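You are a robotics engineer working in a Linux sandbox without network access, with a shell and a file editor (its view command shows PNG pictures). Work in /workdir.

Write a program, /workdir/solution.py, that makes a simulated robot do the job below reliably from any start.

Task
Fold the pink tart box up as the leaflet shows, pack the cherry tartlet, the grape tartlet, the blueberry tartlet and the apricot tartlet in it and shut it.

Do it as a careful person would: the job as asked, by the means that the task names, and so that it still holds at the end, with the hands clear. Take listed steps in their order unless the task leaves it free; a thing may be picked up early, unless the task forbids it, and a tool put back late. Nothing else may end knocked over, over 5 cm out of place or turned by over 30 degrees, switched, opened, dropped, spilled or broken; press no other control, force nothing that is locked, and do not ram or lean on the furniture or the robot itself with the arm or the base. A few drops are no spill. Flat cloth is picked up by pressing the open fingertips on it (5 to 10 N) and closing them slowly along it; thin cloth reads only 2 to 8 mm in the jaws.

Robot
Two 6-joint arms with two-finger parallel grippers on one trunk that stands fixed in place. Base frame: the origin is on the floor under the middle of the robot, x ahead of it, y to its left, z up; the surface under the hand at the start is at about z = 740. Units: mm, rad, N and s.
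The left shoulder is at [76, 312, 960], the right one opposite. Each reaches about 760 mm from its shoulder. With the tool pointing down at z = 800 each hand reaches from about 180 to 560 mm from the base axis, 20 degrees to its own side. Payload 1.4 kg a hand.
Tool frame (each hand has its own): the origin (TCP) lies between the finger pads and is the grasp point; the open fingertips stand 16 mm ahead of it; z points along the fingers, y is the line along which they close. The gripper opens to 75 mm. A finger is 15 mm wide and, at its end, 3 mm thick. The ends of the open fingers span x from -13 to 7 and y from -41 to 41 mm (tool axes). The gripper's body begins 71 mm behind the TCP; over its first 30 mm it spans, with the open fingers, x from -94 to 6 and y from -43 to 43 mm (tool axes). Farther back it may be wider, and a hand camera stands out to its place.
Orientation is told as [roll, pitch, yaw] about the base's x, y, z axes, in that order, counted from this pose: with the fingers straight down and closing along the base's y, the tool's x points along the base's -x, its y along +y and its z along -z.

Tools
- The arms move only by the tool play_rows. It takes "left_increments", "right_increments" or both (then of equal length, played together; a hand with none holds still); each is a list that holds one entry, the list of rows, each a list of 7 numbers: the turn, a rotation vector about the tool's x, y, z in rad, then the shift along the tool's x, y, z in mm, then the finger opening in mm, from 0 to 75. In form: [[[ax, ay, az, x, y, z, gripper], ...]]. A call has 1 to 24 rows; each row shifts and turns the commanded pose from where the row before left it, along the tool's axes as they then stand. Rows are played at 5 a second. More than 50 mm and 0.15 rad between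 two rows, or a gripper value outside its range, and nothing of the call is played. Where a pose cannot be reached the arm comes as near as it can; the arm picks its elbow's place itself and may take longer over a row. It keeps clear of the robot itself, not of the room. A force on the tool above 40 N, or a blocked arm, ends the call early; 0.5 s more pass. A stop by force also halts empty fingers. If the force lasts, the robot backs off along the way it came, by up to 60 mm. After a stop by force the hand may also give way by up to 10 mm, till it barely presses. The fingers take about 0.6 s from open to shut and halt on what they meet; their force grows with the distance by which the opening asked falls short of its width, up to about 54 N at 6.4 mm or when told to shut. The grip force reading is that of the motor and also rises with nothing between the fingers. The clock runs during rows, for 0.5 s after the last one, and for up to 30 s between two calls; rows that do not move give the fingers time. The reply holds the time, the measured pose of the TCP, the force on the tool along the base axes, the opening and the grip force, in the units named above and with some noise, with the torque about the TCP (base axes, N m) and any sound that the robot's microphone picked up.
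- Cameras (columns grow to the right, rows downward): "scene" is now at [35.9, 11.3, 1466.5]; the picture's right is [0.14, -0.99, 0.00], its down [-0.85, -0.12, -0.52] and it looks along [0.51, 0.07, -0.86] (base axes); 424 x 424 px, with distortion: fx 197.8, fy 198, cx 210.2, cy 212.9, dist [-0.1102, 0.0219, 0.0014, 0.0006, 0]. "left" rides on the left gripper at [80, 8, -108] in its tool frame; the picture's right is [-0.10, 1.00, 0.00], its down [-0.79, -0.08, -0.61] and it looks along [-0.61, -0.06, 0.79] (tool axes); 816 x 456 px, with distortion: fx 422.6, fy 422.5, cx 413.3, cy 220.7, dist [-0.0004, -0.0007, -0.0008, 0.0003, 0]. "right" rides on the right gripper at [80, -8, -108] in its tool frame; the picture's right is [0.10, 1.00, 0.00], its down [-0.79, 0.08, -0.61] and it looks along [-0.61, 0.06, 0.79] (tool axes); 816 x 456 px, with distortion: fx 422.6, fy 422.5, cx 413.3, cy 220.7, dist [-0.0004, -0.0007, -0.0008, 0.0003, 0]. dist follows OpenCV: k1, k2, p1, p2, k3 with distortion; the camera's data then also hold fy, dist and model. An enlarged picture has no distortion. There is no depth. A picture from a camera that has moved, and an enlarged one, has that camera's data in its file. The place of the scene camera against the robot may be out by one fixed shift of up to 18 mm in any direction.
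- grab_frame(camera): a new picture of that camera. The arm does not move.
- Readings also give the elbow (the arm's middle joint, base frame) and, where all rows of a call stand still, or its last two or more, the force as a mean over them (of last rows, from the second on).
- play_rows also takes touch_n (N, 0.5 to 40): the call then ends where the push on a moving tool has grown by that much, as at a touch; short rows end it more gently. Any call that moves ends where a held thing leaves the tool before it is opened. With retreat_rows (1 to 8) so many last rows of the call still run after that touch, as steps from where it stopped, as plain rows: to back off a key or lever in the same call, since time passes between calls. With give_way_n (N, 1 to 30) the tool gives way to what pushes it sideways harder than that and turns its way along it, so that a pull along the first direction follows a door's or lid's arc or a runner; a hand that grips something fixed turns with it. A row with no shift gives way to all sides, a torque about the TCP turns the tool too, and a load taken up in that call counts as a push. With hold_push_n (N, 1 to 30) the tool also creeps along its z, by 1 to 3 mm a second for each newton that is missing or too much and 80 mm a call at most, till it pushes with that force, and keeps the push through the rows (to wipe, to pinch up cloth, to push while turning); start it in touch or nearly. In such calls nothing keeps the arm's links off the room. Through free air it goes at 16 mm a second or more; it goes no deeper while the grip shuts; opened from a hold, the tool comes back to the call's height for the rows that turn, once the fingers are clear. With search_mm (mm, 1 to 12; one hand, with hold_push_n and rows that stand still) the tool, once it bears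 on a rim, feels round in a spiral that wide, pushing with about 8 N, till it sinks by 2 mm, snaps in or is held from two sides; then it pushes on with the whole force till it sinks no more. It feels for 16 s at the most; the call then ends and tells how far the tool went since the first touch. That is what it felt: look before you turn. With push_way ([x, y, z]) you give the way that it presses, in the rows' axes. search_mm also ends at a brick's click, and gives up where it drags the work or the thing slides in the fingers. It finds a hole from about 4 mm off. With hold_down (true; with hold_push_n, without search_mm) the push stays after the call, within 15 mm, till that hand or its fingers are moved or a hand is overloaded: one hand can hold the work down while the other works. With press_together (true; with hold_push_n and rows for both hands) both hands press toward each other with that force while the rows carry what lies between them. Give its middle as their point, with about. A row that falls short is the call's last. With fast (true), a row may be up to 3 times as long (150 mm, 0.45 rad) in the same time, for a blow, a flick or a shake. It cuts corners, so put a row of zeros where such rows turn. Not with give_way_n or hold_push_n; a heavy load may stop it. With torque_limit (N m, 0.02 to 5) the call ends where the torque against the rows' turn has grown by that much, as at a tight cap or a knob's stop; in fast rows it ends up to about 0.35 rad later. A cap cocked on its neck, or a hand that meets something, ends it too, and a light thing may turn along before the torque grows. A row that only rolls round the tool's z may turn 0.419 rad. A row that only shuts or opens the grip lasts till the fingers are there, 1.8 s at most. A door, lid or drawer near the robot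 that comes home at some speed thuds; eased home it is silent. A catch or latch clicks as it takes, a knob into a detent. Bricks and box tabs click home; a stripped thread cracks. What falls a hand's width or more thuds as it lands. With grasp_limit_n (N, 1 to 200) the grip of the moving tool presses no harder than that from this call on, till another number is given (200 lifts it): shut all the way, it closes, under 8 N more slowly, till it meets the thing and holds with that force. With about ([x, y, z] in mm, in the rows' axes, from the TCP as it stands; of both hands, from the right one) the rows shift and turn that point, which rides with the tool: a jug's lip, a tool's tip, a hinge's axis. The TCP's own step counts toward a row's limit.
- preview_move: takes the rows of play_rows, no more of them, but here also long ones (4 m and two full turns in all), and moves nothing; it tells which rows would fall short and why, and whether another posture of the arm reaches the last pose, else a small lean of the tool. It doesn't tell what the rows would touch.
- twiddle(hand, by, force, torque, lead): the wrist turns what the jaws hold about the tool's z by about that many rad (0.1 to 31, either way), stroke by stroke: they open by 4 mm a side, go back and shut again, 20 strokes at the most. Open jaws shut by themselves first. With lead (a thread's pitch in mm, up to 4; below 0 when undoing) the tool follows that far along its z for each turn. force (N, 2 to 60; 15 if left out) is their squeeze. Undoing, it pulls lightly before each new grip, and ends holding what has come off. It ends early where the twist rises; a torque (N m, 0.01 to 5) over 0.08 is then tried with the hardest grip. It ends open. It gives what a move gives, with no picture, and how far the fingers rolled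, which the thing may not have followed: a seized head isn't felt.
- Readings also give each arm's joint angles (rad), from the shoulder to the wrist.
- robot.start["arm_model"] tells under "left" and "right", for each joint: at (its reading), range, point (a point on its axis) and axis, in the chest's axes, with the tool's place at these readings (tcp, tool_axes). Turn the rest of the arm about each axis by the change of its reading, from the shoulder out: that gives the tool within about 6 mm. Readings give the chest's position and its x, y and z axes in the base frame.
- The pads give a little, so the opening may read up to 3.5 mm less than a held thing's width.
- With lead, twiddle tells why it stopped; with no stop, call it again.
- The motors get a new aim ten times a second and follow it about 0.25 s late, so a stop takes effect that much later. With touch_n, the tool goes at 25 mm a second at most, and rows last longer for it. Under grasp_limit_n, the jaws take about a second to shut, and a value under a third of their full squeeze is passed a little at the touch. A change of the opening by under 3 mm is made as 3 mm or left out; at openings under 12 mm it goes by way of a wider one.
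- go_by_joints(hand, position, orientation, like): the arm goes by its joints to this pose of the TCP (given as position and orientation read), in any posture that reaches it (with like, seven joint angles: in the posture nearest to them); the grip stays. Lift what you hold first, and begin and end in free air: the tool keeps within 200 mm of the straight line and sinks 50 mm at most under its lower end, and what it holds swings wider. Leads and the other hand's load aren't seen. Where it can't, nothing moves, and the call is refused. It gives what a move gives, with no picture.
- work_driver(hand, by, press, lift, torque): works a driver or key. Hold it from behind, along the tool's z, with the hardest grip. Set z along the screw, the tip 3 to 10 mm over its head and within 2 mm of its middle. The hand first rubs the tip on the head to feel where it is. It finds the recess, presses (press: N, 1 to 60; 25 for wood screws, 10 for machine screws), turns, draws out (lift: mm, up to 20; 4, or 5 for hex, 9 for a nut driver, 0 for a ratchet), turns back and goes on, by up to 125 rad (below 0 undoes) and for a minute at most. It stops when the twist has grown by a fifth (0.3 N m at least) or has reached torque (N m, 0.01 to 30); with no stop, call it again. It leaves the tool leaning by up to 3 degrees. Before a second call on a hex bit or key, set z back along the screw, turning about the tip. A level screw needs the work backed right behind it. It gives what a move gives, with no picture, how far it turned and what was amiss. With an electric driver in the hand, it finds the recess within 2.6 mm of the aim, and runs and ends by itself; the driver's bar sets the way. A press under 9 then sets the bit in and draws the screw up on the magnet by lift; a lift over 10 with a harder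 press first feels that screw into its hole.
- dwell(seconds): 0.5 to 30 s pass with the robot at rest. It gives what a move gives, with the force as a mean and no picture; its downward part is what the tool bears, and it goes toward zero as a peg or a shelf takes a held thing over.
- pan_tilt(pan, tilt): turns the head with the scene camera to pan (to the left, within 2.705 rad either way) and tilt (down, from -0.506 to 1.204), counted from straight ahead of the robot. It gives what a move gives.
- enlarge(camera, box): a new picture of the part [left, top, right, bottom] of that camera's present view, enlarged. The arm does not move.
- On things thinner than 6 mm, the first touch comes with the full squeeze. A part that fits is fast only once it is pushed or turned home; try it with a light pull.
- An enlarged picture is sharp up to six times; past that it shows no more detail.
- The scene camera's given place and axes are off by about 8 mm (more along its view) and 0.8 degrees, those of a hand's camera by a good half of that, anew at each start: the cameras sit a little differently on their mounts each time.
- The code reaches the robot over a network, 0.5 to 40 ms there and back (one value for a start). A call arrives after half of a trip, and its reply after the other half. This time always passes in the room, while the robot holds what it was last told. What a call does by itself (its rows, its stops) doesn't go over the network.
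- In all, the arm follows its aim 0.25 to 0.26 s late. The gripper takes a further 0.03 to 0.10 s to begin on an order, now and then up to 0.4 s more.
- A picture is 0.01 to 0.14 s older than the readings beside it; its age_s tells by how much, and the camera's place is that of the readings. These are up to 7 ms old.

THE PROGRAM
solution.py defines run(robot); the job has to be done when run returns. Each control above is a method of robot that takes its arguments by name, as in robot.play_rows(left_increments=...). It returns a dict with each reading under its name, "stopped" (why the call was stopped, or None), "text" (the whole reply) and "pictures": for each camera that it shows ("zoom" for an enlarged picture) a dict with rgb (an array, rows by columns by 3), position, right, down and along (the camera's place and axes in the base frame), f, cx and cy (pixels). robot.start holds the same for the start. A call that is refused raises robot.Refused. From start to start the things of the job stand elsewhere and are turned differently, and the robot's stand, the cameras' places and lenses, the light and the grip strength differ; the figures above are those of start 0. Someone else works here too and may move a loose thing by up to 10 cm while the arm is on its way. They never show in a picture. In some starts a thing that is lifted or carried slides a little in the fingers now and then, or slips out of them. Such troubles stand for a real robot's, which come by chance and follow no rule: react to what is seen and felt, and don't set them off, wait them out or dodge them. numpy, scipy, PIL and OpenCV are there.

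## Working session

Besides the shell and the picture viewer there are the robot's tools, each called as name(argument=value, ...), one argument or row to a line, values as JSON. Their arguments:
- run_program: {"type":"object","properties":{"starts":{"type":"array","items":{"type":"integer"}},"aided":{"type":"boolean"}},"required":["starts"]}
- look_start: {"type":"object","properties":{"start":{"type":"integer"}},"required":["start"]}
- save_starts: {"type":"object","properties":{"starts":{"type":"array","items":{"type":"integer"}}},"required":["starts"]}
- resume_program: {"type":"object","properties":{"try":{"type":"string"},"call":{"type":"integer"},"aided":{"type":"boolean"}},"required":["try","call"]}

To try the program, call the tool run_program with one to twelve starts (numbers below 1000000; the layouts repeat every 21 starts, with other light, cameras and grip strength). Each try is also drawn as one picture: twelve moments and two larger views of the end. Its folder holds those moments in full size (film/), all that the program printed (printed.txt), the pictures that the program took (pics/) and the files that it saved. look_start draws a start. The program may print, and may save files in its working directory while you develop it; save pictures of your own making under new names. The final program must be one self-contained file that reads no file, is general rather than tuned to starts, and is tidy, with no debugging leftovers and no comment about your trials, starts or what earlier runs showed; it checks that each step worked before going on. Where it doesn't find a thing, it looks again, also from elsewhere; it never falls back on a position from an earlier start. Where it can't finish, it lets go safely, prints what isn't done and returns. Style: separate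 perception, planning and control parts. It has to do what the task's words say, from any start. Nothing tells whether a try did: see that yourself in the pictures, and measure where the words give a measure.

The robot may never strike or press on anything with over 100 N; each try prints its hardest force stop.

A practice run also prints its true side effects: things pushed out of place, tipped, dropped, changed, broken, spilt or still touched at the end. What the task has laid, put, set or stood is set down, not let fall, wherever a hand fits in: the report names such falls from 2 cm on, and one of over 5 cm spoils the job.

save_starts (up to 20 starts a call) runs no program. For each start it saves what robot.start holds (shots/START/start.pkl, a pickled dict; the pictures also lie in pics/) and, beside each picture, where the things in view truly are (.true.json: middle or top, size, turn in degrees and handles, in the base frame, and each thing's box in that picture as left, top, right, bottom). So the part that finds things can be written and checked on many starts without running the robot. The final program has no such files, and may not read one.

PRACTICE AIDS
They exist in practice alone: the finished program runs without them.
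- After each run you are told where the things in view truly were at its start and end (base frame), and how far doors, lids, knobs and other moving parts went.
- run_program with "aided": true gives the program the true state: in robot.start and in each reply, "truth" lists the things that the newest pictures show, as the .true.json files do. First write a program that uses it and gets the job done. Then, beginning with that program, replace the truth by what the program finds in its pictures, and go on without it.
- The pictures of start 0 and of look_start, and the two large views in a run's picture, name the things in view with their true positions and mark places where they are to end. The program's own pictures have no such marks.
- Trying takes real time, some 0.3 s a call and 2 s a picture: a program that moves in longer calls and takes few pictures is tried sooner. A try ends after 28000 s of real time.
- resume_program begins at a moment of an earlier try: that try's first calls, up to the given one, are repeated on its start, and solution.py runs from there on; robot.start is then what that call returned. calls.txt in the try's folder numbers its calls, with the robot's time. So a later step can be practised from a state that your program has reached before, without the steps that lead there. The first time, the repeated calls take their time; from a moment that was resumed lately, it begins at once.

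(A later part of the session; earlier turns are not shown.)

resume_program(
  try="046_start12",
  call=158,
  aided=true,
)

```text
start 12: the program ran to its end; ended at 474 s after 113 calls; force stops 0; side effects: none; picture: runs/047_start12/film.png
truly, at the start (base frame, mm): pink tart box middle [510.0, -142.0, 742.0], turned 180.0 degrees; cherry tartlet middle [628.0, 162.0, 762.0], turned 96.0 degrees; pink tart box inside top [510.0, -143.0, 743.0], turned 180.0 degrees; grape tartlet middle [619.0, 248.0, 762.0], turned 119.0 degrees; blueberry tartlet middle [528.0, 151.0, 762.0], turned 142.0 degrees; apricot tartlet middle [519.0, 237.0, 762.0], turned 165.0 degrees; pink tart box right side middle [404.0, -141.0, 742.0], turned to -0.0 degrees (shut 90.0, open 0.0); pink tart box right front ear middle [404.0, -29.0, 741.0], turned to 0.0 degrees (shut 90.0, open 0.0); pink tart box right back ear middle [404.0, -252.0, 742.0], turned to -0.0 degrees (shut 90.0, open 0.0); pink tart box front wall middle [510.0, -30.0, 741.0], turned to 0.0 degrees (shut 90.0, open 0.0); pink tart box wall top middle [510.0, -2.0, 741.0], turned to -0.0 degrees (shut 90.0, open 0.0); pink tart box inner wall middle [510.0, 25.0, 741.0], turned to -0.0 degrees (shut 90.0, open 0.0); pink tart box back wall middle [510.0, -253.0, 742.0], turned to -0.0 degrees (shut 90.0, open 0.0); pink tart box right lid wing middle [414.0, -362.0, 741.0], turned to 0.0 degrees (shut 90.0, open 0.0); pink tart box left side middle [616.0, -142.0, 742.0], turned to -0.0 degrees (shut 90.0, open 0.0); pink tart box left front ear middle [616.0, -29.0, 741.0], turned to 0.0 degrees (shut 90.0, open 0.0)
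truly, at the end (base frame, mm): pink tart box middle [487.0, -266.0, 742.0], turned 171.0 degrees; cherry tartlet middle [628.0, 162.0, 762.0], turned 96.0 degrees; pink tart box inside top [487.0, -267.0, 743.0], turned 171.0 degrees; grape tartlet middle [619.0, 248.0, 762.0], turned 119.0 degrees; blueberry tartlet middle [528.0, 151.0, 762.0], turned 142.0 degrees; apricot tartlet middle [519.0, 237.0, 762.0], turned 165.0 degrees; pink tart box inner wall middle [512.0, -102.0, 748.0], turned to 5.0 degrees (shut 90.0, open 0.0); pink tart box wall top middle [508.0, -128.0, 742.0], turned to 8.2 degrees (shut 90.0, open 0.0); pink tart box front wall middle [504.0, -156.0, 741.0], turned to -0.0 degrees (shut 90.0, open 0.0); pink tart box right front ear middle [448.0, -174.0, 765.0], turned to 86.4 degrees (shut 90.0, open 0.0); pink tart box left front ear middle [551.0, -190.0, 765.0], turned to 86.6 degrees (shut 90.0, open 0.0); pink tart box right side middle [407.0, -254.0, 766.0], turned to 91.2 degrees (shut 90.0, open 0.0); pink tart box left side middle [567.0, -278.0, 766.0], turned to 91.2 degrees (shut 90.0, open 0.0); pastry board middle [573.0, 200.0, 746.0], turned 96.0 degrees; box leaflet middle [787.0, -235.0, 873.0], turned -96.0 degrees; pink tart box lid middle [454.0, -481.0, 741.0], turned to 0.0 degrees (shut 90.0, open 0.0)
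truly, parts that move: pink tart box right side turns from 90 (shut) to 0 (open) degrees: -0 at the start, -0 to 161.3 on the way, 91.2 at the end; pink tart box right front ear turns from 90 (shut) to 0 (open) degrees: 0 at the start, -78.9 to 153.3 on the way, 86.4 at the end; pink tart box right back ear turns from 90 (shut) to 0 (open) degrees: -0 at the start, -78.9 to -0 on the way, -16.8 at the end; pink tart box front wall turns from 90 (shut) to 0 (open) degrees: 0 at the start, -0.9 to 0.7 on the way, -0 at the end; pink tart box wall top turns from 90 (shut) to 0 (open) degrees: -0 at the start, -0.2 to 21.6 on the way, 8.2 at the end; pink tart box inner wall turns from 90 (shut) to 0 (open) degrees: -0 at the start, -0.7 to 20 on the way, 5 at the end; pink tart box back wall turns from 90 (shut) to 0 (open) degrees: -0 at the start, -0.1 to 0.1 on the way, -0 at the end; pink tart box right lid wing turns from 90 (shut) to 0 (open) degrees: 0 at the start, 0 to 0 on the way, 0 at the end
```

```bash
cd /workdir && cut -c1-140 runs/047_start12/out.txt | grep -v '| $' | head -130
```

```text
resumed /workdir/runs/046_start12/cp158.pkl
#159 travel r[-61 -45 79][-111 -45 76] e[1 -0 1] F[0 -0 2] g50/0 | (398,-183,2)y0 NS=94 FS=91 NFE=-43 FFE=-27 NBE=-43 FBE=-29 
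#164 grip_side r[-83 -46 14] e[-1 -1 -1] F[-2 1 1] g5/0 | (397,-181,2)y1 NS=90 NBE=-11 
#165 travel l[-127 93 80] e[1 -3 1] F[0 -1 2] g0/42 | (398,-182,2)y0 NS=87 NBE=-5 
  look#166 l 0.49 76 err(5,-5,0) 
#168 turn_ear l[-126 99 22] e[1 -1 -1] F[0 -2 1] g0/42 | (398,-183,2)y0 NFE=-37 
#169 turn_ear l[-125 110 24] e[-1 -1 0] F[4 -4 -2] g0/43 | NFE=-23 
#170 turn_ear l[-112 119 27] e[1 -4 3] F[1 -5 -1] g0/43 | NFE=-3 
#171 turn_ear l[-94 131 27] e[1 1 2] F[-4 4 3] g0/42 | (399,-183,2)y0 NFE=17 
#172 turn_ear l[-75 130 25] e[-1 1 -1] F[-5 3 2] g0/42 | NFE=36 
#173 turn_ear l[-62 124 25] e[-4 3 -2] F[-5 3 1] g0/43 | NFE=51 
#174 turn_ear l[-45 109 27] e[0 2 -0] F[-5 4 2] g0/42 | NFE=73 
#175 turn_ear l[-40 91 27] e[1 2 -1] F[-5 5 1] g0/42 | NFE=92 
#176 turn_ear l[-42 71 27] e[0 -0 -0] F[-5 5 0] g0/42 | NFE=114 
#177 turn_ear l[-48 59 28] e[1 1 1] F[-4 5 2] g0/42 | NFE=131 
#178 turn_ear l[-58 47 27] e[0 -1 1] F[-5 5 2] g0/42 | NFE=153 
#180 turn_ear l[-39 103 79] e[5 -2 1] F[0 -1 -2] g0/42 | NFE=87 
  look#182 l 0.47 72 err(3,-4,-0) NFE=88/87 score
#183 leave_side r[-54 -46 85][-99 -46 84] e[5 -1 3] F[0 2 -3] g45/0 | (400,-183,2)y0 NS=91 NBE=-16 
#189 grip_side r[83 -46 16] e[1 -1 1] F[-1 -0 1] g3/27 | (401,-182,2)y-1 FS=86 FBE=-6 
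  look#191 l 0.41 7 err(2,-5,1) 
#193 turn_ear l[120 116 12] e[-2 5 -11] F[8 -3 -3] g0/42 | (401,-182,2)y-1 FFE=-12 FBE=-5 
#194 turn_ear l[111 121 31] e[5 -1 7] F[6 -3 -2] g0/42 | (400,-182,2)y-1 
#195 turn_ear l[94 124 31] e[5 -3 6] F[6 -3 -1] g0/42 | (400,-182,1)y-1 FFE=10 
#196 turn_ear l[78 124 29] e[5 -1 3] F[6 -3 -1] g0/43 | FFE=28 
#197 turn_ear l[60 119 27] e[2 1 -0] F[6 -2 -1] g0/42 | (399,-183,1)y0 FFE=46 
#198 turn_ear l[49 110 25] e[1 2 -3] F[5 -3 -2] g0/42 | (399,-183,2)y0 FFE=63 
#199 turn_ear l[40 95 28] e[-2 0 -0] F[-3 3 -1] g0/42 | (399,-183,1)y0 FFE=84 
#200 turn_ear l[42 82 33] e[1 1 5] F[-4 4 2] g0/42 | FFE=100 
#201 turn_ear l[40 71 26] e[-3 1 -2] F[-5 6 2] g0/42 | FFE=115 
#202 turn_ear l[44 61 27] e[-3 1 -1] F[-6 6 1] g0/42 | (399,-183,2)y0 FFE=130 
#203 turn_ear l[54 49 29] e[-0 -2 1] F[-5 6 3] g0/42 | (400,-182,2)y0 FFE=152 
#205 turn_ear l[48 97 81] e[5 -3 2] F[1 -1 -3] g0/42 | (400,-182,1)y0 FS=86 FFE=87 
  look#207 l 0.00 0 err(3,-5,-0) FFE=87/87 score
#208 leave_side r[61 -45 82][106 -45 83] e[2 0 1] F[0 0 -2] g46/0 | (400,-182,2)y0 FS=91 FBE=-14 
== CP 208 t=343 ears | (400,-182,2)y0 NS=91 FS=91 NFE=87 FFE=87 NBE=-16 FBE=-14 
  look#211 r 0.83 59 err(4,-3,-0) 
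#214 prise r[-10 138 4][-14 175 32] e[4 -0 -7] F[-3 4 16] g47/0 | (400,-180,2)y0 FFE=94 rim=4 
#215 leave r[-10 143 72][-11 218 74] e[5 6 3] F[-4 -4 1] g75/0 | (402,-182,2)y0 FFE=87 
  look#217 r 0.88 61 err(3,-2,-0) rim=4/4 inner=-0/-1 score
#220 prise r[-10 140 5][-13 177 33] e[4 2 -5] F[-1 5 17] g46/0 | (404,-181,2)y1 FFE=93 rim=22 inner=20 
#221 leave r[-12 143 74][-12 218 76] e[4 6 5] F[-5 -3 1] g75/0 | (405,-190,2)y2 FFE=87 rim=4 inner=3 
  look#223 r 0.80 59 err(4,-2,0) rim=4/4 inner=3/3 score
#225 lift r[-13 128 10][-17 163 37] e[1 0 -0] F[-5 4 18] g45/0 | (406,-190,2)y2 FFE=95 rim=6 
#226 leave r[-10 130 73][-10 205 75] e[6 6 4] F[-5 -3 0] g75/0 | (415,-197,2)y0 FFE=87 
  look#228 r 0.70 50 err(5,-3,-0) rim=6/6 inner=3/4 score
#230 lift r[-17 127 14][-21 169 48] e[-3 3 7] F[-5 2 20] g54/0 | (416,-197,2)y0 inner=5 
  look#233 r 0.74 54 err(6,-3,0) rim=6/6 inner=5/5 score
#235 lift r[-14 127 10][-18 166 41] e[-0 2 2] F[-4 3 18] g50/0 | (426,-203,2)y1 FFE=97 rim=7 
#236 leave r[-10 130 75][-10 204 77] e[6 6 6] F[-5 -3 1] g75/0 | (432,-207,2)y0 FFE=87 
  look#238 r 0.62 42 err(4,-4,-0) rim=6/7 inner=5/4 score
#240 lift r[-12 131 10][-16 166 38] e[2 4 1] F[-5 4 16] g46/0 | (433,-209,2)y0 FFE=89 
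#241 leave r[-11 129 73][-11 204 75] e[5 6 4] F[-6 -3 1] g75/0 | (440,-215,2)y-1 FFE=87 
  look#243 r 0.68 46 err(5,-4,0) rim=8/8 inner=5/5 score
  look#248 r 0.75 55 err(6,-4,-0) rim=8/8 inner=5/5 score
#250 lift r[-14 130 10][-18 169 41] e[-0 6 2] F[-4 5 19] g50/0 | (447,-219,1)y-1 FFE=88 
#251 leave r[-12 128 74][-12 203 75] e[4 5 4] F[-5 -4 1] g75/0 | (453,-225,2)y-2 FFE=87 
  look#253 r 0.69 48 err(7,-3,-0) rim=8/8 inner=5/5 score
#255 lift r[-14 126 10][-18 164 39] e[-0 1 1] F[-5 3 16] g48/0 | (454,-227,2)y-2 FFE=95 
#256 leave r[-14 126 74][-14 200 74] e[2 2 4] F[-5 -3 1] g75/0 | (462,-235,2)y-4 FFE=87 
  look#258 r 0.72 52 err(5,-3,-1) rim=8/8 inner=5/5 score
#260 lift r[-8 128 9][-13 164 38] e[6 2 0] F[-4 3 15] g46/0 | (466,-239,1)y-5 FFE=88 
#261 leave r[-8 131 74][-8 205 76] e[8 7 5] F[-6 -4 -0] g75/0 | (471,-247,2)y-6 FFE=87 
  look#263 r 0.76 56 err(6,-3,-0) rim=8/8 inner=5/5 score
#265 lift r[-13 125 8][-18 165 38] e[1 1 0] F[-3 2 17] g50/0 | (472,-249,2)y-6 FFE=96 
#266 leave r[-11 128 74][-11 202 74] e[5 4 4] F[-9 -5 0] g75/0 | (477,-255,2)y-7 FFE=87 
  look#268 r 0.78 53 err(4,-5,-0) rim=8/8 inner=5/5 score
#270 lift r[-8 130 9][-11 156 30] e[6 -1 -4] F[-3 3 17] g34/0 | (480,-257,2)y-8 FFE=89 
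#271 leave r[-7 132 74][-8 206 76] e[8 8 5] F[-7 -4 0] g75/0 | (487,-266,2)y-9 FFE=87 
FAILED the rim does not stay up ['exp:1568', 'inner:1560', 'crease:1331']
END 271 473.6 (487,-266,2)y-9 NS=91 FS=91 NFE=86 FFE=87 NBE=-17 FBE=-14 rim=8 inner=5 
```

```bash
cd /workdir && wc -l src/*.py dev/*.py && cat mk.sh && cat src/a_geometry.py
```

```text
   222 src/a_geometry.py
   468 src/b_perception.py
   212 src/c_planning.py
   261 src/d_control.py
   274 src/e_job.py
    26 dev/an1.py
    39 dev/an2.py
    21 dev/blk.py
    14 dev/brief.py
    16 dev/coll.py
   105 dev/dbg.py
    43 dev/dry.py
    26 dev/e.py
    60 dev/fing.py
    68 dev/flat.py
    44 dev/kin.py
    75 dev/lib0.py
    43 dev/marg.py
    22 dev/mont.py
    23 dev/pin.py
    14 dev/reach.py
    25 dev/util.py
  2101 total
#!/bin/bash
cd /workdir; cat src/[a-z]_*.py dev/dbg.py dev/e.py > solution.py; python3 solution.py; date
"""Fold the pink tart box, pack the four tartlets in it and shut it.

Units are mm, rad, N and s.  Box axes: x across the box (away from the robot), y towards its
front wall, z up from the table.  Panels are described as they lie in the flat blank.
"""
import contextlib
import re

import cv2
import numpy as np
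from scipy.ndimage import map_coordinates
from scipy.spatial.transform import Rotation

# ======================================================================================
# Geometry
# ======================================================================================

TABLE = 740.0
EX, EY, EZ = np.eye(3)
HANDS = ("left", "right")
POINTING_DOWN = np.diag([-1.0, 1.0, -1.0])


class Failed(Exception):
    """A step could not be done."""


def vec(*values):
    return np.array(values, float)


def unit(v):
    v = np.asarray(v, float)
    return v / np.maximum(np.linalg.norm(v, axis=-1, keepdims=True), 1e-12)


def cross(a, b):
    return a[..., [1, 2, 0]] * b[..., [2, 0, 1]] - a[..., [2, 0, 1]] * b[..., [1, 2, 0]]


def turn(v):
    """Rotation matrix of a rotation vector."""
    return cv2.Rodrigues(np.asarray(v, float))[0]


def turn_of(matrix):
    """Rotation vector of a rotation matrix."""
    return Rotation.from_matrix(matrix).as_rotvec()


def pose(rotation=np.eye(3), position=(0, 0, 0)):
    matrix = np.eye(4)
    matrix[:3, :3], matrix[:3, 3] = rotation, position
    return matrix


def turn_about(point, v):
    rotation = turn(v)
    return pose(rotation, point - rotation @ point)


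def apply(matrix, points):
    return np.asarray(points, float) @ matrix[:3, :3].T + matrix[:3, 3]


def axes(z, x):
    """Rotation with the given z axis and its x axis as near to x as can be."""
    z = unit(z)
    x = unit(np.asarray(x, float) - z * np.dot(x, z))
    return np.stack([x, cross(z, x), z], 1)


def blend(a, b, share):
    """The pose that lies that share of the way from a to b."""
    rotation = a[:3, :3] @ turn(share * turn_of(a[:3, :3].T @ b[:3, :3]))
    return pose(rotation, a[:3, 3] + share * (b[:3, 3] - a[:3, 3]))


def hinge_twist(point, axis):
    """Motion (shift of the origin, turn) made by a unit turn about an axis through a point."""
    return np.concatenate([cross(point, axis), axis], -1)


def rigid_twists(point, frame=np.eye(3)):
    """Six twists: shifts along the frame's axes, then turns about them through the point."""
    return np.vstack([np.hstack([frame.T, np.zeros((3, 3))]), hinge_twist(point[None], frame.T)])


# ======================================================================================
# The box
# ======================================================================================

CARD = 3.0
HALF_WIDTH, HALF_LENGTH, HEIGHT = 81.5, 86.5, 49.0


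class Panel:
    """One stiff piece of the blank.  Its outline starts and ends on the crease it hangs from."""

    def __init__(self, name, parent, pivot, axis, outline, creases=()):
        self.name, self.parent = name, parent
        self.pivot, self.axis = vec(*pivot, CARD / 2), vec(*axis, 0)
        self.outline = np.array(outline, float)
        self.cuts = [(a, b) for i, (a, b) in enumerate(zip(self.outline, self.outline[1:])) if i not in creases]
        hull = cv2.convexHull(self.outline.astype(np.float32))[:, 0].astype(float)
        self.middle = hull.mean(0)
        normals = unit(np.roll(hull, -1, 0) - hull)[:, ::-1] * [1, -1]
        self.normals = normals * np.sign(((hull - self.middle) * normals).sum(1))[:, None]
        self.limits = (hull * self.normals).sum(1)

    def outside(self, points):
        """How far points of the blank's plane lie outside the panel (below 0 within it)."""
        return (points[..., :2] @ self.normals.T - self.limits).max(-1)


def make_panels():
    def mirrored(half):
        return half + [(-x, y) for x, y in half[::-1]]

    panels = [
        Panel("base", None, (0, 0), (0, 0), mirrored([(81.5, -86.5), (81.5, 86.5)]), range(3)),
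        Panel("front", "base", (0, 86.5), (1, 0), mirrored([(81.5, 86.5), (82.9, 92), (82.9, 136.8)]), [0, 2, 4]),
        Panel("rim", "front", (0, 135.5), (1, 0), mirrored([(78.3, 135.5), (78.3, 142.5)]), range(3)),
        Panel("inner", "rim", (0, 142.5), (1, 0),
              mirrored([(78.3, 142.5), (75.8, 189.8), (62, 189.8), (60.5, 192.7), (29, 192.7), (27.5, 189.8)])),
        Panel("back", "base", (0, -86.5), (-1, 0), mirrored([(81.7, -86.5), (81.7, -135.5)]), [1]),
        Panel("lid", "back", (0, -135.5), (-1, 0), mirrored([(77.7, -135.5), (77.7, -298.5)]), range(3)),
        Panel("flap", "lid", (0, -298.5), (-1, 0), mirrored([(72, -298.5), (61, -340)]))]
    for side, s in (("far", 1), ("near", -1)):
        def placed(points):
            return [(s * x, y) for x, y in points]

        panels += [
            Panel(f"{side} side", "base", (s * 81.5, 0), (0, -s),
                  placed([(81.5, 84), (130.3, 84), (130.3, -84), (81.5, -84)]), [0, 2]),
            Panel(f"{side} front ear", f"{side} side", (0, 83.5), (1, 0),
                  placed([(84.6, 83.5), (84.6, 143.6), (118, 143.6), (128.4, 123.6), (128.4, 83.5)])),
            Panel(f"{side} back ear", f"{side} side", (0, -83.5), (-1, 0),
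                  placed([(85, -83.5), (85, -139.4), (119, -139.4), (128.7, -119.5), (128.7, -83.5)])),
            Panel(f"{side} wing", "lid", (s * 77, 0), (0, -s),
                  placed([(77.7, -142), (85, -144), (93, -150.5), (101, -159), (109, -171), (118.3, -186.5),
                          (118.3, -276.3), (77.7, -291.5)]))]
    return {panel.name: panel for panel in panels}


PANELS = make_panels()
HINGES = [name for name in PANELS if name != "base"]
SLOTS = [np.array([(s * 26.3, 78), (s * 63.2, 78), (s * 63.2, 82.7), (s * 26.3, 82.7), (s * 26.3, 78)]) for s in (1, -1)]


def lineage(name):
    """The hinges that move a panel."""
    return [] if name == "base" else lineage(PANELS[name].parent) + [name]


def fold(base, angles):
    """For each panel the pose that takes it from the flat blank to where it is."""
    poses = {"base": base}
    for name in HINGES:
        panel = PANELS[name]
        poses[name] = poses[panel.parent] @ turn_about(panel.pivot, panel.axis * angles.get(name, 0.0))
    return poses


# ======================================================================================
# The arms
# ======================================================================================

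TIP = vec(3, 0, 15)


class Chain:
    """Kinematics of one arm.  Poses are those of the TCP."""

    USED = [0, 1, 3, 4, 5, 6]

    def __init__(self, start, hand):
        model = start["arm_model"][hand]
        chest = vec(*start["chest position"])
        self.zero = vec(*model["at"])[self.USED]
        self.low, self.high = np.array(model["range"])[self.USED].T
        self.points = np.array(model["point"])[self.USED] + chest
        self.axes = unit(np.array(model["axis"])[self.USED])
        self.tool = pose(axes(model["tool_axes"][2], model["tool_axes"][0]), model["tcp"] + chest)

    def links(self, q):
        """The tool's pose, and a point and the direction of each joint's axis."""
        moved, points, directions = np.eye(4), np.empty((6, 3)), np.empty((6, 3))
        for j in range(6):
            points[j], directions[j] = apply(moved, self.points[j]), moved[:3, :3] @ self.axes[j]
            moved = moved @ turn_about(self.points[j], self.axes[j] * (q[j] - self.zero[j]))
        return moved @ self.tool, points, directions

    def forward(self, q):
        return self.links(q)[0]

    def solve(self, goal, q):
        """Joint angles near q for a pose, and what is left of the miss (about mm)."""
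        q = np.array(q, float)
        for _ in range(40):
            tool, points, directions = self.links(q)
            miss = np.r_[(goal[:3, 3] - tool[:3, 3]) / 200, turn_of(goal[:3, :3] @ tool[:3, :3].T)]
            if np.abs(miss).max() < 5e-5:
                break
            jacobian = np.vstack([cross(directions, tool[:3, 3] - points).T / 200, directions.T])
            step = np.linalg.solve(jacobian.T @ jacobian + 1e-4 * np.eye(6), jacobian.T @ miss)
            q = q + step * min(1.0, 0.4 / np.abs(step).max())
        return q, 200 * np.linalg.norm(miss)

    def guess(self, goal):
        """A posture from which solve finds the usual, elbow-up solution."""
        dx, dy = goal[:2, 3] - self.points[0, :2]
        return vec(np.arctan2(dy, dx) * self.axes[0, 2], 0.8, 1.3, 0.6, 1.57, 0.0)

    def margin(self, q):
        """How far the nearest joint is from its end."""
        return min((q - self.low).min(), (self.high - q).min())

    def torques(self, q, force, point=TIP, moment=(0, 0, 0)):
        """Joint torques (N m) that make a point of the tool push with a force, and twist with a moment."""
        tool, points, directions = self.links(q)
        return cross(directions, apply(tool, point) - points) @ force / 1000 + directions @ moment
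```

```bash
cd /workdir && cat src/c_planning.py
```

```text
# ======================================================================================
# Planning
# ======================================================================================

CREASE_STRENGTH = 1.2e-3
WIDEST = 75.0


class Step:
    """A waypoint: the tool's true pose, the opening, the force to push with, and the speed (mm/s) to get there."""

    def __init__(self, tool, opening=None, push=(0, 0, 0), speed=100.0, rows=1, point=TIP, twist=(0, 0, 0)):
        self.tool, self.opening, self.speed, self.rows, self.point = tool, opening, speed, rows, point
        self.push = np.r_[push, twist + cross(tool[:3, :3] @ (point - TIP), vec(*push)) / 1000]


def pointing(frame, place, z, x, point=TIP):
    """The pose that has a point of the tool at a place, with the tool's axes as given, all in a frame."""
    rotation = axes(z, x)
    return frame @ pose(rotation, np.asarray(place, float) - rotation @ point)


def rest_after(bend):
    """The angle to which a crease springs back from a bend."""
    return 0.6 * max(bend - 0.3, 0.0)


def bend_for(rest):
    return min(rest / 0.6 + 0.3, np.pi)


def crease_moment(crease, bend, rest):
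    """N m that hold a crease at a bend."""
    length = np.linalg.norm(PANELS[crease].outline[0] - PANELS[crease].outline[-1])
    return CREASE_STRENGTH * length * np.clip((bend - rest) / (bend_for(rest) - rest), 0, 1)


def in_steps(openings, first):
    """Openings changed only by steps that the gripper makes."""
    made = []
    for opening in openings:
        if abs(opening - first) > 1.5:
            first += np.sign(opening - first) * max(abs(opening - first), 3.1)
        first = float(np.clip(first, 0, WIDEST))
        made.append(first)
    return made


def widest_foot(width, rest):
    """How far inside a crease one fingertip can stand while the other clears the panel's edge."""
    return min(WIDEST - 4.5 - width * np.cos(rest) - CARD / 2 * np.sin(rest), width + 7)


def plan_lift(width, rest, foot, tilts):
    """Openings to expect while the hand tilts about its foot and the other pad carries the panel's edge."""
    angles = np.arange(rest, 2.6, 0.01)
    out, up = foot + width * np.cos(angles), width * np.sin(angles)
    carrying = np.maximum.accumulate(np.arctan2(up, out) - np.arcsin(np.minimum(up[0] / np.hypot(out, up), 1)))
    openings = [out[0]]
    for tilt in tilts:
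        lead = np.interp(tilt, carrying, angles) - tilt
        openings.append(max(foot * np.cos(tilt) + (width * np.cos(lead) if lead < 1 else 0), openings[-1] - 6))
    return openings[1:]


def plan_flatten(width, rest, foot, bend):
    """Rows of (tilt, opening, angle of the panel, lever) that lay a raised panel over towards the foot.

    The pad pushes the panel's edge until the two lie flush; from there on the fingertip presses its face.
    """
    lever = min(0.6 * width, 0.58 * foot)
    peak, rows = np.arcsin(lever / foot), []
    for angle in np.linspace(rest, bend, int((bend - rest) / 0.2) + 2):
        along, normal = vec(np.cos(angle), np.sin(angle)), vec(np.sin(angle), -np.cos(angle))
        hinge = vec(foot, -CARD / 2)
        if angle < np.pi / 2 + peak:
            tilt = np.interp(angle, [rest, np.pi / 2 + peak], [0.06, peak])
            rows.append((tilt, (hinge + width * along + CARD / 2 * normal) @ [np.cos(tilt), np.sin(tilt)], angle, width))
        else:
            tip = hinge + lever * along + CARD / 2 * normal
            if (hinge + width * along - CARD / 2 * normal) @ unit(tip) < 1:
                break
            rows.append((np.arctan2(tip[1], tip[0]), np.linalg.norm(tip), angle, lever))
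    return rows


class Pinch:
    """Poses of a hand astride a crease: x runs outwards from the crease, z up from the table.

    The foot is the fingertip that stands inside the crease; a tilt raises the other one.
    """

    def __init__(self, poses, crease, along, side):
        panel = PANELS[crease]
        origin = panel.pivot * [1, 1, 0] + np.abs(panel.axis) * along
        self.frame, self.side = poses[panel.parent] @ pose(axes(EZ, cross(EZ, panel.axis)), origin), side

    def foot(self, opening):
        return TIP - self.side * EY * opening / 2

    def tool(self, tilt, opening, x, z):
        return pointing(self.frame, (x, 0, z), (np.sin(tilt), 0, -np.cos(tilt)), self.side * EY, self.foot(opening))

    def step(self, tilt, opening, x, z=3.5, press=0.0, moment=0.0, grip=None, speed=300.0, rows=1):
        """grip is the opening asked for, where that is not the one expected."""
        return Step(self.tool(tilt, opening, x, z), opening if grip is None else grip, -press * EZ, speed, rows,
                    self.foot(opening), -moment * self.frame[:3, 1])


def leaning(forwards, sideways=0.0, roll=0.0):
    """The hand's turn in box axes when it leans towards the front wall and towards the robot."""
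    return turn(-EX * forwards) @ turn(-EY * sideways) @ turn(EZ * roll) @ POINTING_DOWN


def finger_points(opening, sides=(1, -1)):
    """Points along the edges of the fingers."""
    z = np.arange(-62, 15.1, 1.0)
    back = np.interp(z, (-62, -35, 0, 12.3, 15), (-60, -42.2, -19.3, -8.7, -7))
    thick = np.interp(z, (-62, -10, 15), (27, 6.4, 2.2))
    return np.vstack([np.c_[x + 0 * z, side * (opening / 2 + y + 0 * z), z]
                      for side in sides for x in (6.5, back) for y in (0, thick)])


def touching(poses, name, spot, rotation, points, tip=TIP, gap=0.0):
    """The tool's pose with its tip over a spot of a panel's outer face, and the fingers that far from the face."""
    tool = pose(rotation, apply(poses[name], (*spot, 0)) - rotation @ tip)
    local = apply(np.linalg.inv(poses[name]) @ tool, points)
    depth = local[PANELS[name].outside(local) < 0, 2].max()
    return pose(position=-poses[name][:3, 2] * (depth + gap)) @ tool


def astride(box, side, angle, along, height, lean, way):
    """The pose of a hand whose jaws stand either side of a side wall that is at an angle.

    The hand leans towards the front wall; way tells whether its camera is on that side (1) or not (-1).
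    """
    outward = np.sign(PANELS[side].middle[0]) * EX
    return pointing(fold(box, {side: angle})[side], (HALF_WIDTH + height) * outward + (0, along, CARD / 2),
                    -np.cos(lean) * outward - np.sin(lean) * EY, way * EY)


def plan_ear(box, angles, ear, rotation, bend):
    """Steps that bring the shut fingers down outside an ear, that push it round, and that let it spring back.

    rotation gives the hand's turn in box axes for an angle of the ear.
    """
    panel, rest, radius = PANELS[ear], angles[ear], 42.0
    spot = np.sign(panel.middle) * (HALF_WIDTH + 24, 83.5 + radius)

    def step(angle, gap=0.0, pushing=False):
        poses = fold(box, {**angles, ear: angle})
        tool = touching(poses, ear, spot, box[:3, :3] @ rotation(angle), finger_points(0), gap=gap)
        force = crease_moment(ear, angle, rest) * 1000 / radius if pushing else 0.0
        return Step(tool, 0, force * poses[ear][:3, 2], speed=70)

    first, back = step(rest, 9), max(rest, rest_after(bend))
    last = step(back, 5)
    return ([Step(pose(position=EZ * 50) @ first.tool, 0), first],
            [step(angle, pushing=True) for angle in np.linspace(rest, bend, 11)],
            [*(step(angle) for angle in np.linspace(bend, back, 5)[1:-1]), last, Step(pose(position=EZ * 50) @ last.tool)])


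def plan_sweep(box, angles, creases, spot, rotation, bend, first=None):
    """Steps in which the shut fingers push a panel round its creases from its rest to a bend.

    rotation gives the hand's turn in box axes for each bend.
    """
    name, rest, steps = creases[-1], sum(angles[crease] for crease in creases), []
    lever = np.linalg.norm(cross(vec(*spot, CARD / 2) - PANELS[name].pivot, PANELS[name].axis))
    for angle in np.linspace(rest, bend, int(abs(bend - rest) * lever / 9) + 2):
        poses = fold(box, {**angles, **dict.fromkeys(creases, angle / len(creases))})
        tool = touching(poses, name, spot, box[:3, :3] @ rotation(angle), finger_points(0))
        tool[2, 3] += max(TABLE + 3.5 - apply(tool, TIP)[2], 0)
        force = crease_moment(name, angle / len(creases), rest / len(creases)) * 1000 / (lever + 7 * (len(creases) - 1))
        steps.append(Step(tool, 0, force * poses[name][:3, 2], speed=70))
    return steps


def plan_raise(box, angles, bend):
    """Steps that slide the shut fingers over the table to behind the front wall and raise it to a bend."""
    steps = plan_sweep(box, angles, ["front"], (0, HALF_LENGTH + 40), lambda wall: leaning(np.interp(wall, (0.3, 1.1), (0.8, 1.0))), bend)
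    clear = apply(fold(box, angles)["inner"], (0, 193, 0)) - box[:3, 3]
    first = steps[0].tool
    reach = max(clear @ box[:3, 1] + 14, 160) - (apply(first, TIP) - box[:3, 3]) @ box[:3, 1]
    low = pose(position=EZ * (TABLE + 2.5 - apply(first, TIP)[2])) @ first
    return [Step(pose(position=box[:3, 1] * way) @ low, 0, -2 * EZ - box[:3, 1], 70) for way in np.linspace(reach, 4, int(reach / 20) + 2)] + steps


def plan_roll(box, angles):
    """Steps that push the front wall up and roll the inner wall over, with the other finger behind the front wall."""
    front, doubled = angles["front"], angles["rim"] + angles["inner"]

    def step(wall, bend, tilt, lever=32.0):
        poses = fold(np.eye(4), {"front": wall, "rim": bend / 2, "inner": bend / 2})
        rotation = leaning(tilt, 0.4 * np.clip(bend - 1.2, 0, 1))
        tip = apply(touching(poses, "inner", (0, 142.5 + lever), rotation, finger_points(0, [-1])), TIP)
        inward = crease_moment("inner", bend / 2, doubled / 2) * 1000 / (lever + 4) * poses["inner"][:3, 2]
        outside = (apply(poses["front"], np.linspace((0, HALF_LENGTH, 0), (0, 137, 0))) - tip) @ rotation
        opening = min(outside[outside[:, 2] < 0, 1].max(initial=30 * (wall < 1.5)) + np.interp(bend, (1.5, 2), (5, 0)), 55)
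        lacking = crease_moment("front", wall, front) * 1000 - cross(tip - PANELS["front"].pivot, inward)[0]
        finger = TIP - EY * opening / 2
        return Step(box @ pose(rotation, tip - rotation @ finger), opening,
                    box[:3, :3] @ (inward + poses["front"][:3, 2] * max(lacking, 0) / 45), 70, 1, finger)

    stages = np.radians([(0, 0, 62), (66, 42, 62), (80, 50, 58), (88, 66, 47), (89, 88, 31), (88, 110, 16), (88, 130, 5), (89, 150, 0), (90, 172, 0)])
    stages[:, :2] = np.maximum(stages[:, :2], (front, doubled))
    steps = [step(*stage) for stage in np.array([np.interp(np.arange(0, 8.1, 0.5), range(9), column) for column in stages.T]).T]
    for planned, opening in zip(steps, in_steps([planned.opening for planned in steps], steps[0].opening)):
        planned.opening = opening
    return [Step(pose(position=box[:3, 1] * 25) @ steps[0].tool, steps[0].opening)] + steps
```

```bash
cd /workdir && cat src/d_control.py
```

```text
# ======================================================================================
# Control
# ======================================================================================

STIFFNESS = vec(80, 80, 80, 10, 10, 10)
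BACKLASH = vec(0.0033, 0.0012, 0.0005, 0.0015, 0.0024, 0.0022)
SLUGGISH = vec(0, 0, 0, 0.5, 0.5, 0.5)
ROW_TIME = 0.2


class Arm:
    """What is known of one arm: its readings, its commanded posture and its joints' friction."""

    def __init__(self, start, hand):
        self.hand, self.chain = hand, Chain(start, hand)
        self.ahead = vec(0.005, 0.019, 0.008, 0.012, 0.0145, 0.012)
        self.astern = -vec(0.005, 0.025, 0.018, 0.014, 0.0145, 0.012)
        self.command = self.chain.zero.copy()
        self.lead, self.push, self.trim = np.zeros((3, 6))
        self.read(start)
        self.goal, self.grip = self.q.copy(), min(75.0, self.opening)

    def read(self, reply):
        rotation = Rotation.from_euler("xyz", reply[f"{self.hand}_orientation"]).as_matrix() @ POINTING_DOWN
        rough = vec(*reply[f"{self.hand}_joint angles"])[Chain.USED]
        self.motors = self.chain.solve(pose(rotation, reply[f"{self.hand}_position"]), rough)[0]
        self.strain = self.command - self.motors
        self.q = self.motors - BACKLASH * self.leaning(self.strain)
        self.opening = reply[f"{self.hand}_opening"]
        self.force = vec(*reply[f"{self.hand}_contact_force"])

    def leaning(self, strain):
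        return np.clip((2 * strain - self.ahead - self.astern) / (0.7 * (self.ahead - self.astern)), -1, 1)

    def command_for(self, goal, push, following):
        """The posture to command so that the arm, trailing by its friction, comes to the goal and pushes."""
        self.lead = np.clip(self.lead + 6 * (goal - self.goal), self.astern, self.ahead)
        self.goal, self.push = goal, push
        goal = goal + SLUGGISH * (following - goal)
        return goal + self.lead + self.trim + BACKLASH * self.leaning(self.lead) + self.chain.torques(goal, push[:3], TIP, push[3:]) / STIFFNESS

    def halt(self, command):
        """Take note that a call was cut short at this commanded posture."""
        self.command, self.goal = command.copy(), self.q.copy()
        self.lead, self.push, self.trim = np.zeros((3, 6))

    def correct(self, before):
        """After a short move from a posture: take as load what the joints' strain has beyond friction and the push.

        Returns the force of that load.
        """
        spare = self.strain - self.chain.torques(self.goal, self.push[:3], TIP, self.push[3:]) / STIFFNESS
        moved = self.q - before
        lead = np.clip(spare - self.trim, self.astern, self.ahead)
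        lead += 0.7 * (np.where(moved > 0, self.ahead, self.astern) - lead) * (np.abs(moved) > 0.002)
        self.trim = spare - lead
        self.lead, self.goal = np.clip(lead + 4 * (self.goal - self.q), self.astern, self.ahead), self.q.copy()
        levers = np.array([self.chain.torques(self.q, axis) for axis in np.eye(3)]).T
        return np.linalg.lstsq(levers / np.sqrt(STIFFNESS)[:, None], self.trim * np.sqrt(STIFFNESS), rcond=None)[0]

    def learn_friction(self, moved):
        """After a move in free air, in which each joint last went by moved."""
        for bound, going in ((self.ahead, moved > 0.008), (self.astern, moved < -0.008)):
            going &= np.abs(self.strain - bound) < 0.015
            bound[going] += 0.2 * (self.strain - bound)[going]
        self.ahead, self.astern = np.maximum(self.ahead, 0.002), np.minimum(self.astern, -0.002)

    def rows_to(self, command, opening, pieces):
        """Rows for play_rows that take the commanded pose to that of the given posture."""
        before, after, rows = self.chain.forward(self.command), self.chain.forward(command), []
        rotation = turn_of(before[:3, :3].T @ after[:3, :3]) / pieces
        shift = (after[:3, 3] - before[:3, 3]) / pieces
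        for k in range(pieces):
            rows.append([*rotation.tolist(), *(shift @ before[:3, :3] @ turn(k * rotation)).tolist(), float(np.clip(opening, 0, WIDEST))])
        self.command, self.grip = command, opening
        return rows

    def pieces_to(self, command):
        step = np.linalg.inv(self.chain.forward(self.command)) @ self.chain.forward(command)
        return int(max(np.linalg.norm(step[:3, 3]) / 48, np.linalg.norm(turn_of(step[:3, :3])) / 0.145)) + 1


class Motion:
    """Moves both arms through true poses."""

    def __init__(self, robot):
        self.robot = robot
        self.arms = {hand: Arm(robot.start, hand) for hand in HANDS}
        self.tracker = Tracker({hand: arm.chain for hand, arm in self.arms.items()})

    def call(self, control, **arguments):
        reply = getattr(self.robot, control)(**arguments)
        for arm in self.arms.values():
            arm.read(reply)
        return reply

    def tool(self, hand):
        """Where the tool truly is."""
        return self.tracker.links(hand, self.arms[hand].q)[0]

    def aim(self, hand):
        """Where the tool was last sent."""
        return self.tracker.links(hand, self.arms[hand].goal)[0]

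    def posture(self, hand, tool, near=None):
        """Joint angles for a true pose, or None where the arm cannot get there."""
        chain = self.arms[hand].chain
        q, miss = self.tracker.solve(hand, tool, chain.guess(tool) if near is None else near)
        if near is None:
            q, miss = self.tracker.solve(hand, tool, (q + np.pi) % (2 * np.pi) - np.pi)
        return q if miss < 1 and chain.margin(q) > 0.04 else None

    def jump(self, hand, q):
        """Go to a posture by the robot's own planner, which also makes the commanded pose known."""
        arm = self.arms[hand]
        goal = arm.chain.forward(q)
        arm.command = q.copy()
        self.call("go_by_joints", hand=hand, position=goal[:3, 3].tolist(), like=np.insert(q, 2, 0).tolist(),
                  orientation=Rotation.from_matrix(goal[:3, :3] @ POINTING_DOWN).as_euler("xyz").tolist())
        arm.goal, arm.lead, arm.push, arm.trim = arm.q.copy(), arm.strain.copy(), np.zeros(6), np.zeros(6)

    def end_of(self, hand, track):
        arm = self.arms[hand]
        return track[-1] if track else (arm.goal, arm.push, arm.grip)

    def track_of(self, hand, steps, after=()):
        """Posture, push and opening for each row of straight moves through the steps."""
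        track = list(after)
        q, push, opening = self.end_of(hand, track)
        tool = self.tracker.links(hand, q)[0]
        for step in steps:
            lead = pose(position=step.point)
            way = max(np.linalg.norm(apply(step.tool, step.point) - apply(tool, step.point)),
                      180 * np.linalg.norm(turn_of(tool[:3, :3].T @ step.tool[:3, :3])))
            count = max(step.rows, int(np.ceil(way / (step.speed * ROW_TIME) - 0.2)))
            opening = opening if step.opening is None else step.opening
            for share in np.arange(1, count + 1) / count:
                q = self.posture(hand, blend(tool @ lead, step.tool @ lead, share) @ np.linalg.inv(lead), q)
                if q is None:
                    raise Failed(f"the {hand} arm cannot reach {np.round(step.tool[:3, 3])}")
                track.append((q, push + share * (step.push - push), opening))
            tool, push = step.tool, step.push
        return track

    def swing_of(self, hand, q, opening=None, after=()):
        """The track of a move by the joints, easing off at its end."""
        chain, (first, _, grip) = self.arms[hand].chain, self.end_of(hand, after)
        way = np.linalg.norm(chain.forward(q)[:3, 3] - chain.forward(first)[:3, 3])
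        count = int(max(way / 32, np.abs(q - first).max() / 0.11)) + 2
        shares = 1 - (1 - np.arange(1, count + 1) / count) ** 1.3
        return [*after, *((first + share * (q - first), np.zeros(6), grip if opening is None else opening) for share in shares)]

    def get_clear(self, hand, opening):
        """From wherever a move has ended: ease off, open, and rise as nearly straight as the joints allow."""
        arm, tool, track = self.arms[hand], self.tool(hand), []
        q = arm.q
        for height in (2, 4, 6, 12, 25, 40, 60, 80):
            q = self.tracker.solve(hand, pose(position=EZ * height) @ tool, q)[0]
            q = np.clip(q, arm.chain.low + 0.1, arm.chain.high - 0.1)
            track.append((q, arm.push * max(0.0, 1 - height / 6), opening))
        with contextlib.suppress(Failed):
            self.play({hand: track}, grasp_limit_n=200)
        self.jump(hand, q)

    def travel(self, hand, tool, opening=None, clear=75.0):
        """Go to a pose through free air, crossing with the fingertips at least that high over the table."""
        def over(place):
            lowest = min(apply(place, TIP + s * EY * WIDEST / 2)[2] for s in (1, -1))
            return pose(position=EZ * max(TABLE + clear - lowest, 0)) @ place

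        q = self.posture(hand, over(tool))
        if q is None:
            raise Failed(f"the {hand} arm cannot reach {np.round(tool[:3, 3])}")
        now = self.aim(hand)
        track = self.track_of(hand, [] if np.allclose(over(now), now, atol=5) else [Step(over(now))])
        track = self.swing_of(hand, q, opening, track)
        self.play({hand: self.track_of(hand, [] if np.allclose(over(tool), tool) else [Step(tool, speed=80)], track)}, free=True)

    def play(self, tracks, free=False, trimmed=False, **options):
        """Play the hands' tracks together.  free tells that they touch nothing."""
        length = max(len(track) for track in tracks.values())
        rows = {hand: [] for hand in tracks}
        moved = {hand: np.zeros(6) for hand in tracks}
        commands = []
        for k in range(length):
            due = {}
            for hand, track in tracks.items():
                arm = self.arms[hand]
                q, push, opening = track[min(k, len(track) - 1)]
                if k < len(track):
                    moved[hand] = q - arm.goal
                if not trimmed:
                    arm.trim = arm.trim * (1 - 1 / max(min(length, 3) - k, 1))
                due[hand] = np.clip(arm.command_for(q, push, track[min(k + 1, len(track) - 1)][0]), arm.chain.low + 0.02, arm.chain.high - 0.02), opening
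            pieces = max(self.arms[hand].pieces_to(due[hand][0]) for hand in due)
            for hand in due:
                rows[hand] += self.arms[hand].rows_to(*due[hand], pieces)
            commands += [{hand: due[hand][0] for hand in due}] * pieces
        for first in range(0, len(commands), 24):
            reply = self.call("play_rows", **{f"{hand}_increments": [rows[hand][first:first + 24]] for hand in rows}, **options)
            short = [reply[key] for key in reply if "as far as the arm can" in key]
            if reply["stopped"] or short:
                for hand in rows:
                    row = first + int(re.search(r"\d+", short[0]).group()) - 1 if short else None
                    self.arms[hand].halt(self.arms[hand].motors if reply["stopped"] else commands[row][hand])
                for hand in set(HANDS) - set(rows) if reply["stopped"] else ():
                    self.press_again(hand)
                raise Failed(f"a move was cut short ({reply['stopped'] or short[0]})")
        if free:
            for hand in tracks:
                self.arms[hand].learn_friction(moved[hand])

    def press_again(self, hand):
        """A stop takes the push from an idle arm too: give it back."""
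        arm = self.arms[hand]
        track = [(arm.goal, share * arm.push, arm.grip) for share in (0.5, 1, 1)]
        arm.halt(arm.motors)
        if track[-1][1].any():
            self.play({hand: track})

    def move(self, hand, *steps, **options):
        self.play({hand: self.track_of(hand, steps)}, **options)

    def follow(self, hand, steps, most, within=np.inf, **options):
        """Go through the steps one by one, making up after each for what resists.

        Returns the steps that were reached, to within that distance, with no more than that much extra force.
        """
        arm = self.arms[hand]
        for count, step in enumerate(steps):
            for _ in range(5):
                before = arm.q
                self.move(hand, step, trimmed=True, **options)
                if np.linalg.norm(arm.correct(before)) > most:
                    return steps[:count]
                if np.linalg.norm(apply(self.tool(hand), step.point) - apply(step.tool, step.point)) < within:
                    break
        return steps

    def retrace(self, hand, steps, **options):
        """Go back through steps, pushing no more."""
        self.move(hand, *(Step(step.tool, step.opening, speed=120) for step in steps[::-1]), **options)

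    def settle(self, hand, tool, within=1.2, tries=4):
        """In free air: bring the fingertips to within that distance of where the pose has them."""
        arm = self.arms[hand]
        for attempt in range(tries + 1):
            miss = np.linalg.norm(apply(tool, TIP) - apply(self.tool(hand), TIP))
            goal = self.posture(hand, tool, arm.q)
            if miss < within or attempt == tries or goal is None:
                return miss
            error = goal - arm.q
            lever = np.abs(arm.chain.torques(arm.q, unit(apply(tool, TIP) - apply(self.tool(hand), TIP)))) * 1000
            going = np.abs(error) * np.maximum(lever, 100) > 0.4
            slack = np.where(error > 0, np.maximum(arm.ahead, arm.strain), np.minimum(arm.astern, arm.strain))
            arm.lead = np.where(going, slack, arm.strain)
            command = np.where(going, goal + slack + BACKLASH * np.sign(error), arm.command)
            arm.goal = goal
            self.call("play_rows", **{f"{hand}_increments": [arm.rows_to(command, arm.grip, arm.pieces_to(command))]})
```

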